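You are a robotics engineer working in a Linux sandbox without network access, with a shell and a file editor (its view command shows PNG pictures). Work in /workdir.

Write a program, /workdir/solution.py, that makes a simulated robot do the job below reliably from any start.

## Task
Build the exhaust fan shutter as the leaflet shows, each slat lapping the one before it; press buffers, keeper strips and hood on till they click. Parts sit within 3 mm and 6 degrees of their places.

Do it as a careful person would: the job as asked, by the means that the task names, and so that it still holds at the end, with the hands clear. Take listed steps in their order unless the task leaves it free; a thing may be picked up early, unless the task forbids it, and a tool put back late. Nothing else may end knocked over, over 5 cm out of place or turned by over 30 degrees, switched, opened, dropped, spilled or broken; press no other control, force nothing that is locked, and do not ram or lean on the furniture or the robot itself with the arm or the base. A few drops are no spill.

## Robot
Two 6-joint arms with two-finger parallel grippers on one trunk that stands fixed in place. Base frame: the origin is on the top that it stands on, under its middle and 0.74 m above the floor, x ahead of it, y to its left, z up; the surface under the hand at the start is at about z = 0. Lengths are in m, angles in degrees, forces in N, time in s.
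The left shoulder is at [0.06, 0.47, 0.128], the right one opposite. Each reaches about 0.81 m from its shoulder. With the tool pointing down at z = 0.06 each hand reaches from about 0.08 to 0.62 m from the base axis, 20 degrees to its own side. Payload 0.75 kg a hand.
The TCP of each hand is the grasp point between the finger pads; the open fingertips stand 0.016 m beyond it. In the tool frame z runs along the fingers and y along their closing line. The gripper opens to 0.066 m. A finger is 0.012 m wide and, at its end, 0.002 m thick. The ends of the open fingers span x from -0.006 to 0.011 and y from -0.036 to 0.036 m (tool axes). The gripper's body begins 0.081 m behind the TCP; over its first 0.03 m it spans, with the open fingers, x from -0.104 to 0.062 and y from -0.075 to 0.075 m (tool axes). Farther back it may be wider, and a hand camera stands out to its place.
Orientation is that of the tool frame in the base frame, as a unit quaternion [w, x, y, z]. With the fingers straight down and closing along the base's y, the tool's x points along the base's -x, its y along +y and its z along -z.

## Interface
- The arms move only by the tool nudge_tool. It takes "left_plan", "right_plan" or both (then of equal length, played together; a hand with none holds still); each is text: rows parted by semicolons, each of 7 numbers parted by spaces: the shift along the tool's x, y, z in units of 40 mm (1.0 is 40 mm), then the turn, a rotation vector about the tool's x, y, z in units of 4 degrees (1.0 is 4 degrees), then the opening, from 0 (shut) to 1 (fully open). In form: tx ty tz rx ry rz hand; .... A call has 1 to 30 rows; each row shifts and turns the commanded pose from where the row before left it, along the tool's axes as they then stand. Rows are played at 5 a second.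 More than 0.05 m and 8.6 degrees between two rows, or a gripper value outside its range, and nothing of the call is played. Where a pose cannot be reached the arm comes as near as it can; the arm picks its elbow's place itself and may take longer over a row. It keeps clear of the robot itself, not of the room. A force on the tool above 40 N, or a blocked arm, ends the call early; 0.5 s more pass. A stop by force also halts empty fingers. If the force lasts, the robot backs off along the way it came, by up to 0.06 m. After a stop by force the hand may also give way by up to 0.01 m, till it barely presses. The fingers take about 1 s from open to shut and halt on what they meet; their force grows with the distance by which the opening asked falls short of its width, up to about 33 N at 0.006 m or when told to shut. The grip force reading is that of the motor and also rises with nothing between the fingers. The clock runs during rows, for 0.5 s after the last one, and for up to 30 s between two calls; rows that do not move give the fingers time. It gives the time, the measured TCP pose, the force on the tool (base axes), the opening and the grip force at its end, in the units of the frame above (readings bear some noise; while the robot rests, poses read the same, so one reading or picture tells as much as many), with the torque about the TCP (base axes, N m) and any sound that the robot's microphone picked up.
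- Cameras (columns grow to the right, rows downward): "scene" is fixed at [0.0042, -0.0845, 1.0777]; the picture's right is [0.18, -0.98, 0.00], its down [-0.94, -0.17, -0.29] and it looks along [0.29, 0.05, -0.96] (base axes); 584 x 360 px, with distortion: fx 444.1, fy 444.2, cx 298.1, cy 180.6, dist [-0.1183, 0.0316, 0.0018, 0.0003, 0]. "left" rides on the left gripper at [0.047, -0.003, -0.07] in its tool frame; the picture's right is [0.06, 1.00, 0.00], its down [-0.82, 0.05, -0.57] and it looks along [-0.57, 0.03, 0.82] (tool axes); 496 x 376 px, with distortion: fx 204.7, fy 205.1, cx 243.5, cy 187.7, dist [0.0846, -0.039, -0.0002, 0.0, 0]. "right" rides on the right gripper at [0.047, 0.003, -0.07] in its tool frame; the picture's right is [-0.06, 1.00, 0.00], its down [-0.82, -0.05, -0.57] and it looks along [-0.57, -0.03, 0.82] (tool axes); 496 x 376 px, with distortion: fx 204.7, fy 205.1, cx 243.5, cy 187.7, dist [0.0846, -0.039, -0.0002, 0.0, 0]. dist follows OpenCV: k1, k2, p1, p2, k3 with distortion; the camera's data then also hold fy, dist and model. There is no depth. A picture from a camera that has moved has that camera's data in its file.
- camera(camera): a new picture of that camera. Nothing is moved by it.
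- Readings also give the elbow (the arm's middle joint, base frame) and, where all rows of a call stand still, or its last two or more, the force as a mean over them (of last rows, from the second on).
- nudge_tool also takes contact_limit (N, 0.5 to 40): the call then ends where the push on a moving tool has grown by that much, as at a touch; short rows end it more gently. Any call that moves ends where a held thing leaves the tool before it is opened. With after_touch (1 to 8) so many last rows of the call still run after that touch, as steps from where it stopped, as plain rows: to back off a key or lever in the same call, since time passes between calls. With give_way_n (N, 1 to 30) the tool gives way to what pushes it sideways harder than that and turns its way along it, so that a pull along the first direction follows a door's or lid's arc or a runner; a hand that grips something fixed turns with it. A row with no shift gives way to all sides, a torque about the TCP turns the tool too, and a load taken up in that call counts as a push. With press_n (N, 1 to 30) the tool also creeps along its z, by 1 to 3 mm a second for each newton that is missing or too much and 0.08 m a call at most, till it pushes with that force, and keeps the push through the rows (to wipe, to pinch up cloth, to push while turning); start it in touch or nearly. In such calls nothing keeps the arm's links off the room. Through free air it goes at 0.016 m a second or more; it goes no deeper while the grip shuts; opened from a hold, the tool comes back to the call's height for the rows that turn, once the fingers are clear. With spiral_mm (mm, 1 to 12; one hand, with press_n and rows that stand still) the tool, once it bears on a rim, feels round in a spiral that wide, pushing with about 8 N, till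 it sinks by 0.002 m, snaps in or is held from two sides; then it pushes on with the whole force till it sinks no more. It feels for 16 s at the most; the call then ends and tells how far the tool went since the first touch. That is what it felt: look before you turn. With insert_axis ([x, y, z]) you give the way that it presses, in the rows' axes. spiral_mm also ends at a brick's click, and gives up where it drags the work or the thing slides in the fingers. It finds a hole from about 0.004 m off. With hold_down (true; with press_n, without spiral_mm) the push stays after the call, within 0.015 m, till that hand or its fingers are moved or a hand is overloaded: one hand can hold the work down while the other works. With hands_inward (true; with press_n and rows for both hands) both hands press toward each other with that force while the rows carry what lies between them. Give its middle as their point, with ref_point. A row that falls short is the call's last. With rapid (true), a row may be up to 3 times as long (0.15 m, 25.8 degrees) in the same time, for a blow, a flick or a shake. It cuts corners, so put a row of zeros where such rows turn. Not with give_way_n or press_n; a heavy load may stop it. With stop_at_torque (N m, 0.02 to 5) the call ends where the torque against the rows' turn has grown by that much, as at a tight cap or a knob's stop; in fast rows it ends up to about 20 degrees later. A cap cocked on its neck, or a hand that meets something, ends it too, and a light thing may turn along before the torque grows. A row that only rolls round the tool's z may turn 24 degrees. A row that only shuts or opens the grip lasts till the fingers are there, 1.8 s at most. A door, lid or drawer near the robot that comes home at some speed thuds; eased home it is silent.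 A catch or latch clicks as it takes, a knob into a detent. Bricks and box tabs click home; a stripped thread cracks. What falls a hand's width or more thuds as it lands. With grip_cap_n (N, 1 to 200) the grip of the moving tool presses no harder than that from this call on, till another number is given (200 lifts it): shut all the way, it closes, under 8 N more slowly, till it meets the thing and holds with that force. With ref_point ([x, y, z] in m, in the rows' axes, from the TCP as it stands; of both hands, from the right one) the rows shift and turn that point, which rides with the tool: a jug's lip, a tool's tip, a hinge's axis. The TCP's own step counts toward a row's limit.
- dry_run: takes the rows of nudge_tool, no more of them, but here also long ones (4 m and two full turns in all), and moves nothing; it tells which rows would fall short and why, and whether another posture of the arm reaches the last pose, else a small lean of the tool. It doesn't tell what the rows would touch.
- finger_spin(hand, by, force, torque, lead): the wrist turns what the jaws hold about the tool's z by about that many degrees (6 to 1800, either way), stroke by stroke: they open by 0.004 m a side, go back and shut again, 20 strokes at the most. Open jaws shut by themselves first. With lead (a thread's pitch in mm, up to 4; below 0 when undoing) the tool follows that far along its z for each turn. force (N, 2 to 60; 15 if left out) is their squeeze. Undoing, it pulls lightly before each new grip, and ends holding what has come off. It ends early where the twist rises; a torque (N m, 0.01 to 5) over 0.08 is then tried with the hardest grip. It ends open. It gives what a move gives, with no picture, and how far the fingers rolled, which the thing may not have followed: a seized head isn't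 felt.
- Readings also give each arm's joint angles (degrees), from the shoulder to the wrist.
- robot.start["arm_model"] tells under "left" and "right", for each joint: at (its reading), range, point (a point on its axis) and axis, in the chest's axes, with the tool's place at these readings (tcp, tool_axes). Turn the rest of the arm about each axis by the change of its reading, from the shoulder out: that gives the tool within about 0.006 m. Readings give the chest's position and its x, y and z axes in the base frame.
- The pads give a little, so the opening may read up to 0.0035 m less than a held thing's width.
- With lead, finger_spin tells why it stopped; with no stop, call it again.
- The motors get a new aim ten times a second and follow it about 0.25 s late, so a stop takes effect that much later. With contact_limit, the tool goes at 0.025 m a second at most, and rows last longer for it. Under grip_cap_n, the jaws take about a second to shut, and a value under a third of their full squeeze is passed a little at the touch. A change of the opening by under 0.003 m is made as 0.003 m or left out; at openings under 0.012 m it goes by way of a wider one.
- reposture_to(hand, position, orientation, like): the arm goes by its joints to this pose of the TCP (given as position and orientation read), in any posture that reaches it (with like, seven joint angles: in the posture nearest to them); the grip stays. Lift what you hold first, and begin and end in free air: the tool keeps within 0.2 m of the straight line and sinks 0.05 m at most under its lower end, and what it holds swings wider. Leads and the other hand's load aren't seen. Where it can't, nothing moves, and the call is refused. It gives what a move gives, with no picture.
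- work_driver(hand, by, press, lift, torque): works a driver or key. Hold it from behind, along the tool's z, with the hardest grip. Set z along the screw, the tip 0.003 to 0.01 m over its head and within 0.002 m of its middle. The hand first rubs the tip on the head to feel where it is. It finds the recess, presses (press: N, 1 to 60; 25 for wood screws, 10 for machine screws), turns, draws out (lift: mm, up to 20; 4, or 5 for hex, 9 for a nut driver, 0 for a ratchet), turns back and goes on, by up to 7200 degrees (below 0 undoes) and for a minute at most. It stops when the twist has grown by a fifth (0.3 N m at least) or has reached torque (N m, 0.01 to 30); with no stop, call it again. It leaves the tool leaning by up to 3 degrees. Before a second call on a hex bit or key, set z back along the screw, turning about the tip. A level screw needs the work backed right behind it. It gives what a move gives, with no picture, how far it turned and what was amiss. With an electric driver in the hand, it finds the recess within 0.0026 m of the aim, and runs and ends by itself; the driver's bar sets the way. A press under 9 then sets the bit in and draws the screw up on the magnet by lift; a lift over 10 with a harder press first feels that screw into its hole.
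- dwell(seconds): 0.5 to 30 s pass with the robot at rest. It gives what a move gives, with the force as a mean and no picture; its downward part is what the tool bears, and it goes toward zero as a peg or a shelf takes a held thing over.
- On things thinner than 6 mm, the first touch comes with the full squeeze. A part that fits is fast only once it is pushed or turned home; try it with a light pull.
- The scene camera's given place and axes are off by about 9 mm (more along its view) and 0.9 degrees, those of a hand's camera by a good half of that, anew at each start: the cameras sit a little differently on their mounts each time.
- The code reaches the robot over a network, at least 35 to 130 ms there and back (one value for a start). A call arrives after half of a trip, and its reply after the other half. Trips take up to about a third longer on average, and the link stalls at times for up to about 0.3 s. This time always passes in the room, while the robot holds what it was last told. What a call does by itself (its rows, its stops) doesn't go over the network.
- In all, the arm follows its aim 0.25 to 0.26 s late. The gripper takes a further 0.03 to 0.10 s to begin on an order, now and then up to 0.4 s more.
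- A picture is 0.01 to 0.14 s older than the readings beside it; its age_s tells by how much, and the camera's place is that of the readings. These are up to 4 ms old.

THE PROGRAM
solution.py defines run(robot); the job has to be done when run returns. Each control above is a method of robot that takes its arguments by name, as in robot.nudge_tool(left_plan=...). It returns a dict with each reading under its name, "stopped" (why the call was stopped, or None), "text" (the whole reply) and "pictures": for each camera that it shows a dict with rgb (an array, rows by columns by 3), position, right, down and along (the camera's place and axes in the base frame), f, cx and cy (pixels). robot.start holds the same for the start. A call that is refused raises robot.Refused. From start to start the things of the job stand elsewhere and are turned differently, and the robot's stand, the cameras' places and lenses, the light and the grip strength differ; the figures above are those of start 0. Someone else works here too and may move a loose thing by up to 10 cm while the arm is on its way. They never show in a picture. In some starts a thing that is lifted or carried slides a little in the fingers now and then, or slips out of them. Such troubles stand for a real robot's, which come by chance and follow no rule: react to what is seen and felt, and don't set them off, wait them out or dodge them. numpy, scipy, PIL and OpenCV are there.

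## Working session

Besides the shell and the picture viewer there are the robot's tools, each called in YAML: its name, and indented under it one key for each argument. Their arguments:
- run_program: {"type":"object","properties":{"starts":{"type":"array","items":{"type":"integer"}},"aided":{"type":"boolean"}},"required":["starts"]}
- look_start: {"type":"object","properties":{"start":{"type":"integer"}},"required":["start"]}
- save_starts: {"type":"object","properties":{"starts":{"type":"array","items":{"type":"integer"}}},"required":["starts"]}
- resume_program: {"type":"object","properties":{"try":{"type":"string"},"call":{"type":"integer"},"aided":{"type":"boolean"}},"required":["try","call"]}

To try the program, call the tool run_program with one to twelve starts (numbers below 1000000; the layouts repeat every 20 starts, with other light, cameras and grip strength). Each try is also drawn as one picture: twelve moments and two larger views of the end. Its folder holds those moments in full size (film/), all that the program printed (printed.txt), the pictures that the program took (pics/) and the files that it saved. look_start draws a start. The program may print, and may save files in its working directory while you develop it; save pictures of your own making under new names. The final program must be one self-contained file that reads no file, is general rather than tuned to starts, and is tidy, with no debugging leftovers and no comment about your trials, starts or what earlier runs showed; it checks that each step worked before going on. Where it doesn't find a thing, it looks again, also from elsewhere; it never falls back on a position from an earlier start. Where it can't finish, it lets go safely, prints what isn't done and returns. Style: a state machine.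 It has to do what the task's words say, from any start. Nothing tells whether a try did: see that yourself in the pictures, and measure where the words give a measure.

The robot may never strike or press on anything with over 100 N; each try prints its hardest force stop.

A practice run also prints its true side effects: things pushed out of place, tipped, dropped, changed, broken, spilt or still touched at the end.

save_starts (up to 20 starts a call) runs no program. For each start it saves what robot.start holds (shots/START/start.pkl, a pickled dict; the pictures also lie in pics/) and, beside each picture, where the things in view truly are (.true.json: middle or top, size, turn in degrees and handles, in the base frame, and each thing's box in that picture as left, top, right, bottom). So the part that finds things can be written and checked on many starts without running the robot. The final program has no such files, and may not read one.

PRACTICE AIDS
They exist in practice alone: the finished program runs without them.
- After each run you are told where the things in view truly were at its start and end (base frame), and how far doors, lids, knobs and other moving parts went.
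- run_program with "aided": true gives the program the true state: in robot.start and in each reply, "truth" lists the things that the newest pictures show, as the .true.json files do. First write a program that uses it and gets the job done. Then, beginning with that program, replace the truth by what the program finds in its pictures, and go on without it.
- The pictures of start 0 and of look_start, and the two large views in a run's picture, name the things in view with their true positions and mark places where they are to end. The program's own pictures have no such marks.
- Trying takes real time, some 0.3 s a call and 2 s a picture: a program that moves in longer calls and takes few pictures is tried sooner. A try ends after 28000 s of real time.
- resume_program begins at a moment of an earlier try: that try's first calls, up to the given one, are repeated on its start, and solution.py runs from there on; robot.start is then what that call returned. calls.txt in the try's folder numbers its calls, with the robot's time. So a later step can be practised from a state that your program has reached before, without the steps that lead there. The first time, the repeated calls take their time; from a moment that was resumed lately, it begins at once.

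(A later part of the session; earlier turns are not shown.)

View /workdir/v/m.png

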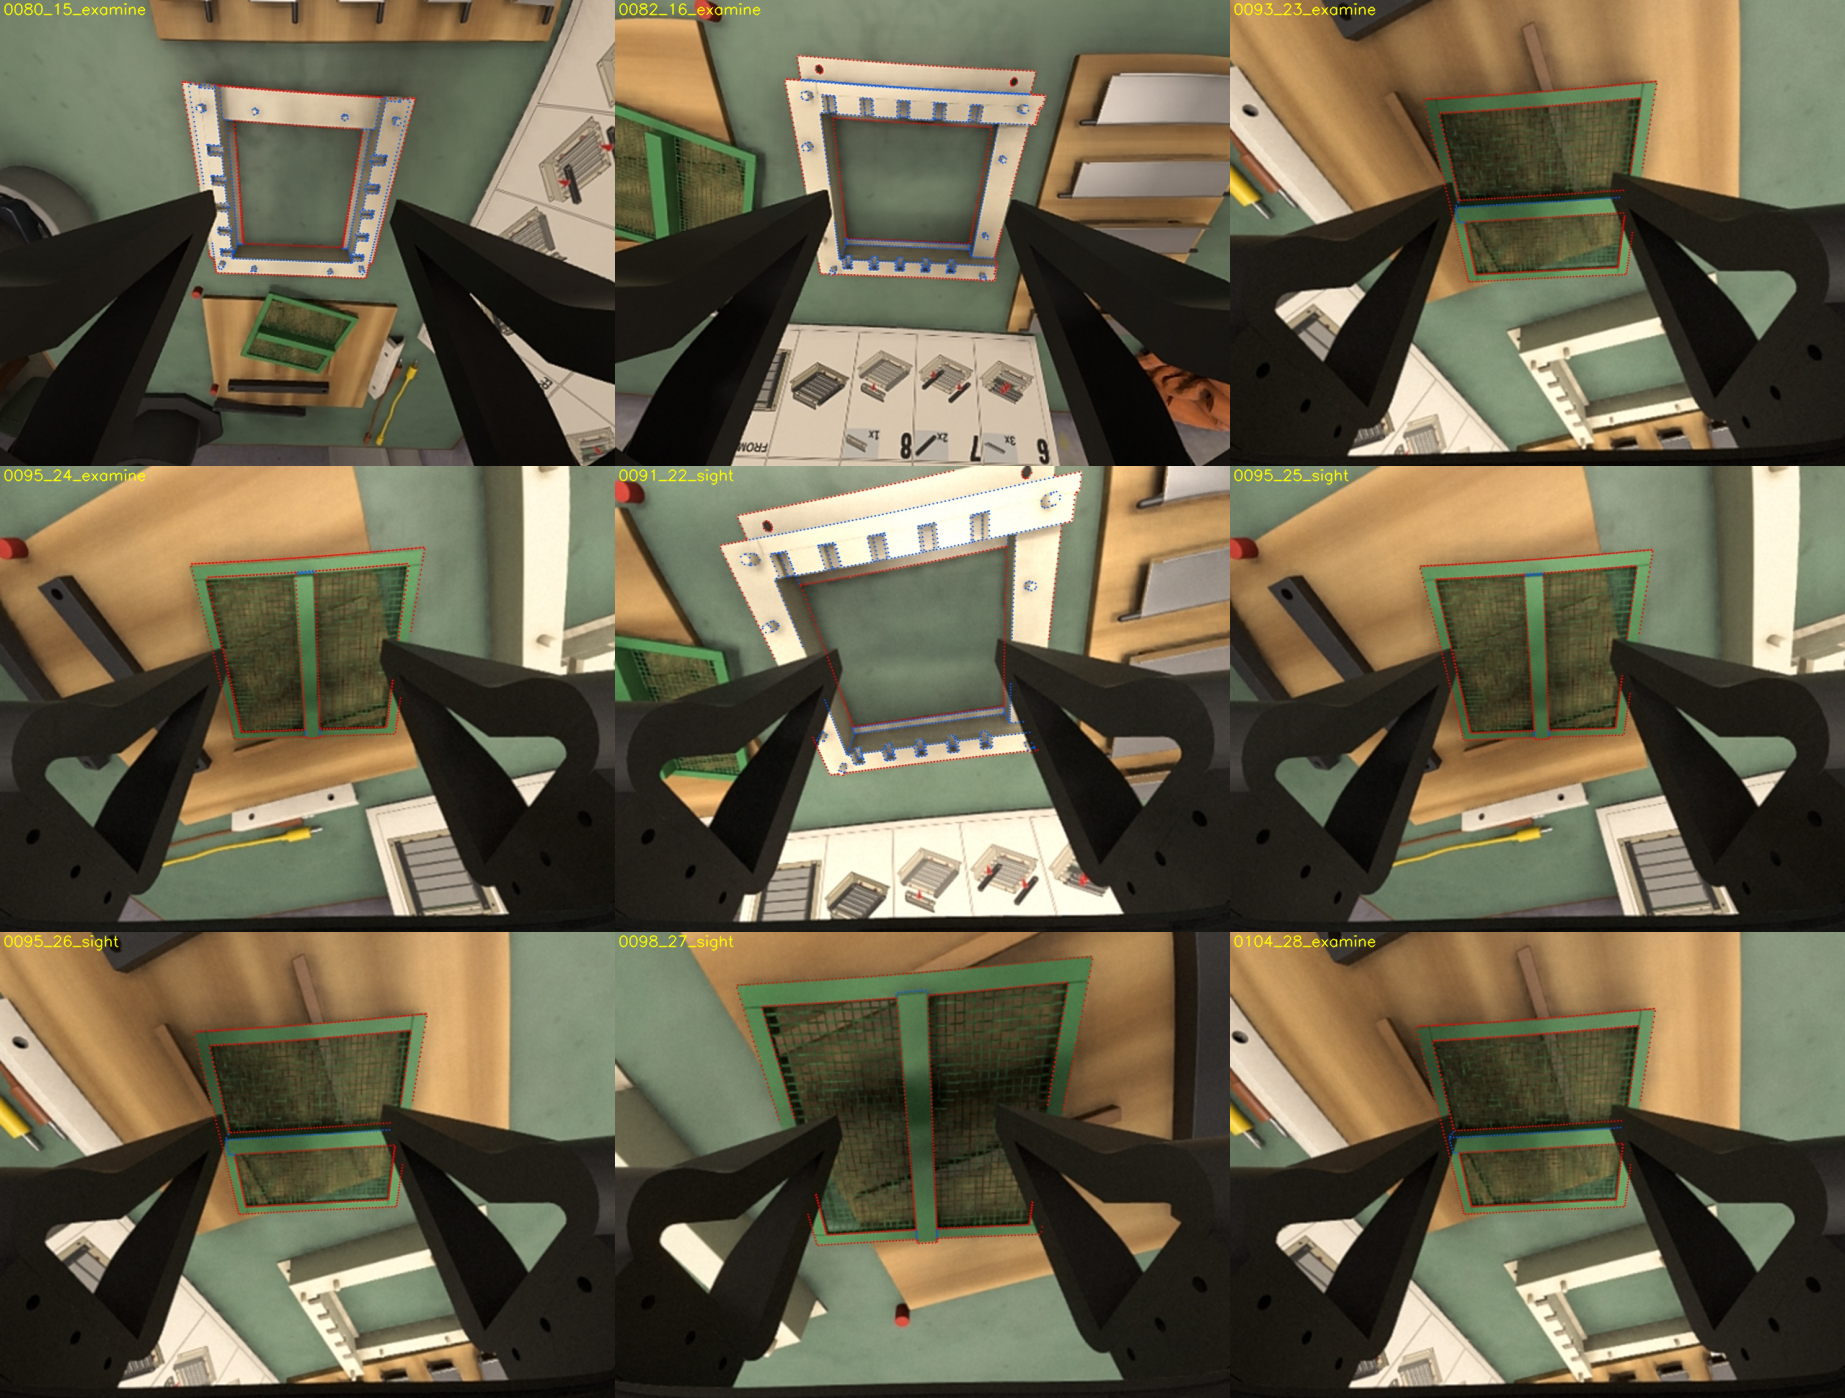

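```bash
cd /workdir; ls; wc -l src/*.py; cat src/job.py
```

```text
__pycache__
build.py
cal_frame.py
ck115.pkl
crop.py
dev.py
e1.py
e2.py
ed.py
exp1.py
exp2.py
exp3.py
fake.py
fits.pkl
gather.py
grab.py
harness.py
lg.py
lib0.py
models.py
off.py
old
p1.py
p2.py
p3.py
p4.py
p5.py
p6.py
pics
plot.py
probe_rows.pkl
rs.py
runs
sh.py
shots
slips.py
solution.py
src
start0
store
t1.py
t10.py
t11.py
t12.py
t13.py
t14.py
t15.py
t16.py
t17.py
t18.py
t19.py
t2.py
t20.py
t21.py
t22.py
t23.py
t24.py
t25.py
t26.py
t27.py
t28.py
t29.py
t3.py
t30.py
t31.py
t32.py
t33.py
t4.py
t40.py
t41.py
t42.py
t43.py
t44.py
t45.py
t46.py
t47.py
t5.py
t50.py
t51.py
t52.py
t53.py
t54.py
t55.py
t56.py
t57.py
t58.py
t6.py
t7.py
t8.py
t9.py
v
vis0.py
    99 src/body.py
    84 src/geom.py
   264 src/hand.py
   543 src/job.py
    53 src/kin.py
   117 src/parts.py
   268 src/plan.py
   258 src/scene.py
   138 src/seek.py
   101 src/shape.py
   238 src/view.py
    82 src/world.py
  2245 total
from src.plan import *

REST = np.array([0.24, 0.34, 0.17])
SURVEY = np.array([(0.19, 0.1, 0.25), (0.33, 0.1, 0.25), (0.42, 0.29, 0.25), (0.28, 0.29, 0.25), (0.15, 0.29, 0.25)])
# The ways in which a part may have slid between the pads.
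SLIDES = [placed(x, 0, z, turn(Y, pitch)) for x in (0, -5, 5) for z in (0, 4, 8, 12) for pitch in (0, -4, 4, -8, 8)]
PRESS_LIMIT = {BUFFER: 26, KEEPER: 35, HOOD: 34}
FRAME_SAG = 0.015
MOST_POKES = 3
MOST_SETBACKS = 10
MOST_SET_DOWNS = 6


class Job:
    """The state machine. Each state does one step, checks it, and returns the next state."""

    def __init__(self, robot):
        self.hands = [Hand(robot, side) for side in ("left", "right")]
        self.world = World(self.hands)
        self.scene = Scene(self.world)
        self.plan = Planner(self.scene, self.hands)
        self.hand = self.hands[1]  # the hand at work; the other one rests
        self.kind = FRAME  # what is being handled
        self.part, self.held, self.target = None, None, None  # its place, its pose in the tool, its seat in the frame
        self.askew = False  # whether it hangs in the fingers in some unknown way
        self.released = False  # whether it has been let go on its seat
        self.site = 0  # how remote the frame was when both hands last looked at it
        self.views, self.visited, self.hint, self.overview = [], [], None, None
        self.surveys = self.misses = self.setbacks = self.set_downs = self.pokes = 0

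    def run(self, state="begin"):
        while state != "done":
            note("STATE", state, self)  #DEV
            try:
                state = getattr(self, state)()
            except Exception as trouble:
                print(f"{self.kind.name}, {state}: {trouble}")
                note("TRACE", trouble)  #DEV
                self.setbacks += 1
                state = "done" if state == "give_up" else "recover" if self.setbacks <= MOST_SETBACKS else "give_up"

    @property
    def seat(self):
        return SEATS[len(self.scene.seated)]

    @property
    def clicked(self):
        return len(self.kind.pegs) > 0 and sum(hand.clicks for hand in self.hands) > 0

    # ---- moving and looking

    def other(self, hand):
        return self.hands[1 - self.hands.index(hand)]

    def travel(self, hand, T):
        load = np.zeros((0, 3))
        if hand is self.hand and self.held is not None:
            load = apply(self.held, self.kind.corners)
            if self.askew:
                load = np.vstack([load, FINGERTIPS + np.linalg.norm(load - FINGERTIPS, axis=1).max() * Z])
            elif self.kind is FRAME:
                load = np.vstack([load, load + FRAME_SAG * Z])
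        try:
            hand.follow(self.plan.route(hand, T, load))
        except Trouble:
            self.plan.failed.append(T)
            raise

    def rest(self, hand):
        self.travel(hand, pose(DOWN, REST * hand.mirror))

    def use(self, hand):
        if self.hand is not hand:
            self.rest(self.hand)
        self.hand = hand

    def look_at(self, hand, corners, azimuth, dip=22):
        self.use(hand)
        hand.opening = FULL_OPENING
        self.travel(hand, self.plan.vantage(hand, corners, azimuth, dip))
        view = hand.look()
        self.scene.chart(view)
        return view

    def goals(self):
        """The poses, each with a cost, to which the thing in hand is to go."""
        if self.kind is FRAME:
            return self.plan.frame_sites()
        return [(0, self.scene.frame.T @ self.seat.release @ twin) for twin in self.kind.twins]

    def remember(self, P):
        """Notes that the part is likely to be found at about P."""
        point = apply(P, self.kind.middle)
        self.hint = Lead(self.kind, np.r_[point[:2], 0.012], heading(P))

    # ---- finding

    def begin(self):
        self.rest(self.other(self.hand))
        return "survey"

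    def survey(self):
        self.views, self.visited = [], []
        swing = turn(Z, (0, 50, -50)[self.surveys % 3])
        self.surveys += 1
        for hand in (self.hand, self.other(self.hand)):
            self.use(hand)
            hand.opening = FULL_OPENING
            for point in SURVEY:
                T = pose(swing @ DOWN, point * hand.mirror)
                if self.plan.effort(hand, T, FULL_OPENING) < 3:
                    self.travel(hand, T)
                    self.views.append(self.scene.discount(hand.look()))
        self.scene.chart_anew(self.views)
        return "find"

    def leads(self):
        found = [lead for view in self.views for lead in self.scene.loose_leads(view, self.kind)]
        spent = [lead.point for lead in self.visited if lead.kind is self.kind]
        kept = []
        for lead in sorted(found, key=lambda lead: -lead.score):
            if all(np.linalg.norm(lead.point[:2] - point[:2]) > 0.022 for point in spent + [other.point for other in kept]):
                kept.append(lead)
        note("  leads", [(round(float(lead.score), 2), lead.point[:2].round(3).tolist()) for lead in kept[:7]])  #DEV
        return kept[:3 + 2 * self.misses]

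    def changes(self):
        """Leads on and round the frame, from what has changed there since the overview."""
        earlier, frame = self.overview
        hand = earlier.stance.body
        self.use(hand)
        hand.opening = FULL_OPENING
        self.travel(hand, hand.tool(earlier.stance.q))
        view = hand.look()
        self.scene.sight_frame(view)
        self.scene.discount(view).keep_changes(earlier, frame.T @ inv(self.scene.frame.T), 0.025)
        found = leads(view, self.kind, self.kind.shape, self.scene.leaflet_room, foot=0.025)
        found = [lead for lead in found if self.scene.near_frame(self.kind, lead.point)]
        note("  changes", [(round(float(lead.score), 2), lead.point[:2].round(3).tolist(), lead.yaw) for lead in found], view)  #DEV
        return found[:2 + self.misses]

    def find(self):
        if self.scene.frame_lost or self.kind is not FRAME and self.plan.remoteness(self.scene.frame.T) > max(self.site + 1, 3):
            self.kind, self.hint, self.overview, self.scene.frame, self.scene.frame_misses = FRAME, None, None, None, 0
            return "survey"
        strayed = self.overview and (self.misses or self.setbacks and self.hint and self.scene.near_frame(self.kind, self.hint.point))
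        for lead in (self.changes() if strayed and self.kind is not FRAME else []) + [self.hint] * bool(self.hint) + self.leads():
            self.visited.append(lead)
            self.hint = None
            self.part = self.examine(lead)
            if self.part:
                for view in self.views:
                    view.fill(view.free, apply(inv(view.camera) @ self.part.T, self.kind.outline(3 * MM)), 0)
                self.misses = 0
                return "calibrate" if self.kind is FRAME else self.judge(inv(self.scene.frame.T) @ self.part.T) or "pick"
        self.views, self.misses = [], self.misses + 1
        raise Trouble("not found")

    def examine(self, lead):
        """Looks at a lead from two to four sides. Returns the place of the part, if it is one."""
        kind, lax = lead.kind, 1 + min(self.misses, 2)
        views, (score, T) = ([lead.view], self.scene.first_guess(lead.view, lead, lax)) if lead.fresh else ([], (0, None))
        hand = min(self.hands, key=lambda hand: np.linalg.norm(lead.point - hand.shoulder))
        along = wrap(2 * lead.yaw) / 2
        for azimuth, dip in ((along - 90 * np.sign(along + 0.1), 22), (along, 22), (along + 20, 45), (along + 160, 45)):
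            outline = apply(pose(turn(Z, lead.yaw), lead.point), (kind.outline(0.012) - kind.middle) * (1, 1, 0.7))
            view = self.scene.discount(self.look_at(hand, outline, azimuth, dip))
            near = self.scene.loose_leads(view, kind, lead.point)
            if not near and not self.scene.near_frame(kind, lead.point):
                return None
            seen = min(near, key=lambda other: np.linalg.norm(other.point - lead.point) - 0.1 * other.score, default=lead)
            alone, anew = self.scene.first_guess(view, seen, lax)
            views = [view] + views
            guesses = self.scene.weigh(views, kind, [anew] if T is None else [anew, T] if alone > score else [T, anew])
            if guesses[0][0] < alone - 0.15 and not (lead.fresh and score > 0.7):
                views, guesses = [view], self.scene.weigh([view], kind, [anew])
            score, T = guesses[0]
            note("  examine", kind.name, seen.score, seen.yaw, alone, [round(100 * g[0]) for g in guesses], "TRUE", kind, T, view)  #DEV
            astray = np.linalg.norm(seen.point - lead.point) > 0.03 and len(views) == 1
            point, yaw = (apply(T, kind.middle), heading(T)) if score > 0.6 else (seen.point, seen.yaw)
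            lead = Lead(kind, point, yaw, view=lead.view)
            clear = all(score > rival + 0.04 for rival, other in guesses if unlike(kind, T, other))
            if score < 0.45 and not astray or len(views) > 1 and (score < 0.55 or clear and (score > 0.8 or len(views) > 2)):
                break
        if score < 0.62 or kind is SLAT and score < 0.8 and self.scene.first_guess(view, Lead(HOOD, point, yaw), 1)[0] > max(alone, score):
            return None
        place = self.scene.adopt(views, kind, T)
        return self.find_hole(hand, place) if kind is BUFFER else place

    def find_hole(self, hand, place):
        """Tells a buffer's hollow end from its closed one. Returns its place with z toward the closed end."""
        hollow = {}
        for end in (1, -1):
            outward = end * place.T[:3, 2]
            if outward[2] > -0.7:
                azimuth = np.degrees(np.arctan2(-outward[1], -outward[0])) if outward[2] < 0.7 else heading(hand.T) + 180
                view = self.look_at(hand, apply(place.T, 2 * BUFFER.corners - BUFFER.middle), azimuth, 50 if outward[2] < 0.7 else 15)
                if not self.scene.sight(view, BUFFER, place, 0.5):
                    return None
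                if angle(outward, view.camera[:3, 3] - place.T[:3, 3]) < 72:
                    hollow[end] = hollowness(view, self.world.expect(view, place)[0], end)
        note("  hollow", hollow, view)  #DEV
        if hollow.get(1, 0.25) > hollow.get(-1, 0.25):
            return resting(BUFFER, place.T[:3, :3] @ turn(X, 180), apply(place.T, BUFFER.middle), 1)
        return place

    def calibrate(self):
        """Both hands look at the frame from several sides, which tells each arm's errors."""
        self.scene.frame, views = self.part, []
        for hand in (self.hand, self.other(self.hand)):
            for azimuth in (-50, 50) if self.set_downs or self.scene.seated else (0, -80, 80, -150):
                views.append(self.look_at(hand, apply(self.scene.frame.T, FRAME.corners * (0.8, 0.8, 1)), azimuth * hand.mirror[1]))
                if not self.scene.sight_frame(views[-1]):
                    self.views, self.scene.frame = [], None
                    raise Trouble("the frame is not where it was")
        self.scene.chart_anew(self.views + views)
        self.part = self.scene.frame
        if leaning(FRAME, self.part.T):
            return "pick"
        self.site = self.plan.remoteness(self.part.T)
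        if self.site > (3 if self.scene.seated else 1) and self.set_downs < 3:
            if self.site > self.plan.remoteness(self.plan.frame_sites()[0][1]) + 0.7:
                return "pick"
        self.kind, self.set_downs = self.seat.kind, 0
        return "check" if self.released else "find"

    def next_part(self):
        for hand in self.hands:
            hand.clicks = 0
        self.setbacks = self.set_downs = self.pokes = 0
        self.released, self.hint, self.plan.failed = False, None, []
        if len(self.scene.seated) == len(SEATS):
            self.rest(self.hand)
            return "done"
        self.kind = self.seat.kind
        view = self.look_at(self.hand, apply(self.scene.frame.T, FRAME.corners), heading(self.hand.T) + 180, 10)
        self.overview = (view, self.scene.frame) if self.scene.sight_frame(view) else None
        return "find"

    # ---- handling

    def close_on(self, hand, width):
        hand.grip(0)
        note("  grip", hand.width * 1e3, width * 1e3)  #DEV
        if not width - 7 * MM < hand.width < width + 3 * MM:
            raise Trouble("the fingers did not close on it as they should")

    def see_held(self, view, guesses, doubt):
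        """Finds from a view how the part sits in the fingers."""
        hand, kind = self.hand, self.kind
        if hand.width < 4 * MM:
            raise Trouble("it has left the fingers")
        into, riders = inv(hand.mount), self.scene.riders if kind is FRAME else []
        if kind is BUFFER:
            # One picture tells too little about so small a thing: it is taken to sit as before, unless it has plainly slid.
            doubt = np.diag(np.r_[0.5 * MM, 0.3 * MM, 0.7 * MM, np.radians([0.4, 1.5, 0.4])] ** 2)
        cov = both(into[:3, :3]) @ doubt @ both(into[:3, :3].T)
        fit = max((view.fit(kind.shape, into @ guess, cov, riders, 0.72) for guess in guesses), key=worth)
        note("  held", view, kind, fit, into @ guesses[0])  #DEV
        if worth(fit) < 0.85:
            slides = [slide for slide in SLIDES if kind is not BUFFER or slide[2, 3] < 5 * MM]
            slid = max((view.refine(kind.shape, into @ slide @ guesses[0], cov, riders, np.zeros(6)) for slide in slides), key=worth)
            slid = slid and view.fit(kind.shape, slid.T, cov, riders)
            if worth(slid) < 0.7:
                slid = max(slid, view.fit(kind.shape, into @ guesses[0], 9 * cov, riders, 0.72), key=worth)
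            if worth(slid) > worth(fit) + (0.1 if kind is BUFFER else 0.06):
                fit = slid
                note("  slid", view, kind, fit, into @ guesses[0])  #DEV
        if fit and worth(fit) < 0.76 and kind in (SLAT, HOOD):
            flips = [pose(p=kind.middle) @ pose(turn(axis, 180)) @ pose(p=-kind.middle) for axis in (X, Y, Z)]
            flipped = max((view.fit(kind.shape, fit.T @ flip, 9 * cov, riders, 0.72) for flip in flips), key=worth)
            if worth(flipped) > worth(fit) + 0.12:
                fit = flipped
                note("  flipped", view, kind, fit, into @ guesses[0])  #DEV
        self.askew = worth(fit) < 0.6
        if self.askew:
            raise Trouble("it does not sit in the fingers as it should")
        self.held = hand.mount @ fit.T

    def pick(self):
        kind, part = self.kind, self.part
        hand, grasp, spare = self.plan.pick(kind, part.T, self.goals())
        self.remember(part.T)
        self.use(hand)
        hand.opening = FULL_OPENING
        T, width, up = grasp.at(part.T)
        above = pose(p=up * (np.ptp(kind.corners @ part.T[:3, :3].T @ up) + 2 * MM))
        self.plan.failed.append(T)
        self.travel(hand, raised(above @ T, 0.02))
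        if not self.scene.sight(hand.look(), kind, part, 0.6):
            self.views, self.hint = [], None
            raise Trouble("it is not where it was")
        T, width, up = grasp.at(part.T)
        hand.opening = min(width + spare, FULL_OPENING)
        hand.move(above @ T, step=0.012)
        hand.settle(above @ T, FINGERTIPS, (1, 2), 3)
        short = hand.lower(T, FINGERTIPS, 1, 4 * MM, up)
        if short > min(grasp.handle.clear + grasp.handle.bite, 8 * MM):
            raise Trouble("something is in the fingers' way")
        if short > 0.7 * MM:
            hand.relax()
        lying = inv(hand.T) @ part.T
        lying[1, 3] = (inv(T) @ part.T)[1, 3]
        self.close_on(hand, width)
        self.held, self.askew, self.pokes, gripped = squared(kind, lying), False, 0, hand.T
        hand.move(raised(gripped, 0.055), step=0.012)
        try:
            self.see_held(hand.look(), [self.held, lying], spread(1.5, 2, 3, 2) if kind is not FRAME else spread(3, 6, 3, 2))
        except Trouble:
            if self.askew:
                self.lay_down(gripped)
            raise
        self.plan.failed.pop()
        return "route"

    def route(self):
        cost, goal = self.plan.delivery(self.hand, self.kind, self.held, self.hand.width, self.goals())
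        detour = self.plan.detour(self.kind, self.held)
        note("  route", cost, detour)  #DEV
        if self.kind is FRAME:
            self.target = goal if cost < detour else None
            return "set_down"
        if cost > detour:
            return "hand_over" if self.kind is not BUFFER and slant(self.held) > 60 else "set_down"
        self.target = inv(self.scene.frame.T) @ goal
        return "insert"

    def let_go(self, spare, bearing=0):
        hand = self.hand
        self.remember(hand.T @ self.held)
        hand.relax(bearing)
        self.held = None
        hand.grip(hand.width + PAD_GIVE + spare)
        hand.back_off(0.03)

    def lay_down(self, T):
        hand = self.hand
        hand.move(raised(T, 0.012), step=0.008)
        hand.lower(raised(T, -5 * MM), FINGERTIPS, 2, 2.5 * MM)
        hand.move(raised(hand.T, 0.6 * MM), step=0.008, free=False)
        self.let_go(0.008)

    def park(self):
        """Sets the thing in hand down: the frame at its site, a part on bare ground."""
        hand, kind = self.hand, self.kind
        if kind is FRAME:
            T = (self.part.T if self.target is None else self.target) @ inv(squared(kind, self.held))
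            self.scene.frame = None
        else:
            helper = self.other(hand) if slant(self.held) < 40 and (self.setbacks + self.set_downs) % 2 else hand
            T = self.plan.parking(hand, kind, self.held, hand.width, helper)
        self.travel(hand, raised(T, 0.05 if self.askew else 0.03))
        self.lay_down(T)

    def set_down(self):
        self.set_downs += 1
        self.park()
        return "find" if self.set_downs <= MOST_SET_DOWNS else "give_up"

    def hand_over(self):
        giver, taker, kind = self.hand, self.other(self.hand), self.kind
        P, G = self.plan.meeting(giver, self.held, taker, kind, self.goals())
        self.travel(giver, P @ inv(self.held))
        self.plan.failed.append(giver.T)
        self.see_held(giver.look(), [self.held], spread(1, 1, 1.5, 1.5))
        part = Place(giver.T @ self.held, spread(3, 3, 1.5, 1.5))
        width = np.ptp(kind.handles[0].section[:, 1])
        taker.opening = FULL_OPENING
        self.travel(taker, part.T @ G @ pose(p=-0.09 * Z))
        taker.move(part.T @ G @ pose(p=-0.05 * Z), step=0.015)
        view = taker.look()
        reach = giver.width / 2 / MM + 16
        fingers = Shape([box(-16, 18, -reach, reach, -60, 17, "")])
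        if not self.scene.sight(view, kind, part, 0.55, [(fingers, inv(view.camera) @ giver.T)]):
            raise Trouble("the other hand does not see it")
        taker.opening = width + 0.016
        taker.move(part.T @ G, step=0.008)
        taker.settle(part.T @ G, FINGERTIPS, (1, 1), 4)
        held = inv(taker.T) @ part.T
        self.close_on(taker, width)
        self.hand, self.held = taker, held
        self.withdraw(giver)
        self.see_held(taker.look(), [self.held], spread(2, 2, 3, 3))
        return "route"

    def withdraw(self, hand):
        hand.grip(hand.width + 0.014)
        hand.back_off(0.07)
        self.rest(hand)

    # ---- building

    def see_both(self, doubt):
        """One picture tells how the part sits in the fingers and where the frame is. Returns how far its ends are off the seat."""
        view = self.hand.look()
        self.see_held(view, [self.held], doubt)
        if not self.scene.sight_frame(view, [(self.kind.shape, inv(self.hand.mount) @ self.held)]):
            raise Trouble("the frame is not where it was")
        off = apply(inv(self.scene.frame.T) @ self.hand.T @ self.held, self.kind.ends) - apply(self.target, self.kind.ends)
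        note("  off", (off * 1e3).round(1).tolist())  #DEV
        return off

    def over_seat(self, height, shift=(0, 0)):
        return self.scene.frame.T @ pose(p=np.r_[shift, height]) @ self.target @ inv(self.held)

    def insert(self):
        hand, kind, hover = self.hand, self.kind, self.kind.entry + 2.5 * MM
        steady, loose = spread(1, 1, 1, 1), spread(1.5, 1.5, 3, 1.5)
        aside = {SCREEN: 0.05, KEEPER: 0.03, HOOD: 0.03}.get(kind, 0) * self.target[:2, 1]
        aside *= -np.sign(aside @ self.target[:2, 3])
        self.travel(hand, min((self.over_seat(kind.entry + 0.03, side * aside) for side in (1, -1, 0)), key=hand.strain))
        self.see_both(loose)
        hand.move(self.over_seat(kind.entry + 0.02), step=0.015)
        for shift in np.array([(0, 0), (0, 0), (0.7, 0.7), (-0.7, -0.7), (0.7, -0.7), (-0.7, 0.7)]) * MM:
            hand.move(self.over_seat(hover + 0.5 * MM, shift), step=0.008)
            for _ in range(3):
                hand.settle(self.over_seat(hover, shift), apply(self.held, kind.ends), (kind.play / 2, 1), 6)
                off = self.see_both(steady)[:, :2] - shift
                if hand.force[2] > TOUCH - 2:
                    hover += 3 * MM
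                elif np.abs(off).max() < 0.7 * kind.play * MM:
                    break
            for height in (kind.entry - 7 * MM, 0) if kind is SCREEN else (0,):
                stride = (3 if kind is SCREEN and not height else 2) * MM
                hand.lower(self.over_seat(height, shift), apply(self.held, kind.ends), kind.play / 2, stride)
                self.scene.touch_frame()
                off = self.see_both(loose)
                highest, widest = (kind.entry - 2.5 * MM, 2.5 * MM) if len(kind.pegs) else (height + 3.5 * MM, 4 * MM)
                if off[:, 2].max() > highest or np.abs(off[:, :2]).max() > widest:
                    break
            else:
                return "release"
            hand.move(raised(hand.T, kind.entry + 2 * MM - height), step=0.004)
        raise Trouble("it does not go in")

    def press(self, limit):
        """Bears down harder and harder, until a click is heard."""
        hand, force, start = self.hand, 12, self.hand.T[:3, 3]
        for _ in range(7):
            hand.push(-force * Z, 6)
            note("      press", force, hand.force, hand.T[:3, 3] * 1e3)  #DEV
            if self.clicked or np.linalg.norm(hand.force) > limit - 2.5 or np.linalg.norm(hand.T[:3, 3] - start) > 0.011:
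                break
            force += min(8, limit - np.linalg.norm(hand.force))

    def release(self):
        self.released = True
        if len(self.kind.pegs):
            self.press(PRESS_LIMIT[self.kind])
        self.let_go(3.5 * MM, 5 * bool(len(self.kind.pegs)))
        return "check"

    def check(self):
        """Looks at the part on its seat."""
        kind, T = self.kind, self.seat.T
        self.scene.touch_frame()
        for azimuth in (0, 90):
            outline = apply(self.scene.frame.T @ T, kind.outline(0.015))
            view = self.look_at(self.hand, outline, heading(self.hand.T) + 180 + azimuth)
            if self.scene.sight_frame(view, [(kind.shape, inv(view.camera) @ self.scene.frame.T @ T)]):
                frame = self.world.expect(view, self.scene.frame)[0]
                axes = both(view.camera[:3, :3].T)
                fit = view.fit(kind.shape, frame @ T, axes @ spread(1.5, 1.5, 1, 1) @ axes.T, [(self.scene.assembly, frame)])
                note("  seated", view, kind, fit, frame @ T)  #DEV
                state = self.judge(T if self.clicked else inv(frame) @ fit.T if worth(fit) > 0.6 else None)
                if state:
                    return state
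        self.released = self.scene.frame_lost
        raise Trouble("it is not on its seat")

    def judge(self, found):
        """The next state for a part that is found at a pose in the frame's axes. None if it is not on its seat."""
        if found is None:
            return None
        kind = self.kind
        T = min((self.seat.T @ twin for twin in kind.twins), key=lambda T: np.linalg.norm(gap(found, T)[3:]))
        off = apply(found, kind.ends) - apply(T, kind.ends)
        note("  check", (off * 1e3).round(1).tolist(), tilt(inv(T) @ found), self.clicked)  #DEV
        if np.abs(off[:, :2]).max() > 3 * MM or tilt(inv(T) @ found) > 15:
            return None
        if off[:, 2].max() > (kind.entry - 1.5 * MM if len(kind.pegs) else 4.5 * MM):
            return None
        if len(kind.pegs) and not self.clicked:
            self.part, self.target = Place(self.scene.frame.T @ found, spread(1, 1, 1, 1)), T
            return "press_home" if self.pokes < MOST_POKES else "turn_over" if kind is KEEPER else None
        self.scene.add_seated(kind, T)
        return "next_part"

    def press_home(self):
        """Presses the part with the shut fingertips: in its middle or over one of its pegs, in turn."""
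        kind = self.kind
        spots = apply(self.part.T, np.vstack([kind.pegs.mean(0), kind.pegs]))
        self.released, self.pokes = True, self.pokes + 1
        hand, T = self.plan.poke(spots[(self.pokes - 1) % len(spots)], heading(self.part.T))
        self.use(hand)
        hand.opening = 0
        self.travel(hand, raised(T, 0.012))
        hand.settle(raised(T, 5 * MM), FINGERTIPS, (0.7, 2), 4)
        hand.lower(raised(T, -2 * MM), FINGERTIPS, 0.7)
        self.press(min(PRESS_LIMIT[kind] + 3 * self.pokes, 37))
        hand.relax()
        hand.back_off(0.015)
        return "check"

    def turn_over(self):
        """A keeper strip looks the same from both faces but clicks only face up: one that will not click is taken as face down."""
        self.part = Place(self.scene.frame.T @ self.target @ placed(0, 0, 12, turn(X, 180)), spread(1, 1, 1, 1))
        self.released, self.setbacks = False, self.setbacks + 1
        return "pick" if self.setbacks <= MOST_SETBACKS else "give_up"

    # ---- setbacks

    def recover(self):
        """Backs the hands out of whatever went wrong, and chooses where to go on."""
        hand, other = self.hand, self.other(self.hand)
        hand.relax()
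        if np.linalg.norm(other.T[:3, 3] - REST * other.mirror) > 0.03:
            self.withdraw(other)
        if self.held is not None and (hand.width < 4 * MM or self.released or self.clicked):
            self.remember(hand.T @ self.held)
            self.held = None
        if self.held is None and 4 * MM < hand.width > hand.opening + 2 * MM:
            hand.grip(hand.width + 0.005)
        hand.back_off(max(0.01, 0.09 - hand.T[2, 3]))
        if self.kind is FRAME:
            self.scene.frame = self.target = None
        if self.held is not None:
            return "route" if self.setbacks % 2 and not self.askew and not self.scene.frame_lost else "set_down"
        if self.kind is not FRAME and (self.released or self.clicked) and not self.scene.frame_lost:
            return "check"
        return "find" if self.views or self.hint else "survey"

    def give_up(self):
        print("Not done: " + ", ".join(seat.kind.name for seat in SEATS[len(self.scene.seated):]))
        self.recover()
        if self.held is not None:
            self.park()
        self.rest(self.hand)
        return "done"


def run(robot):
    Job(robot).run()
```

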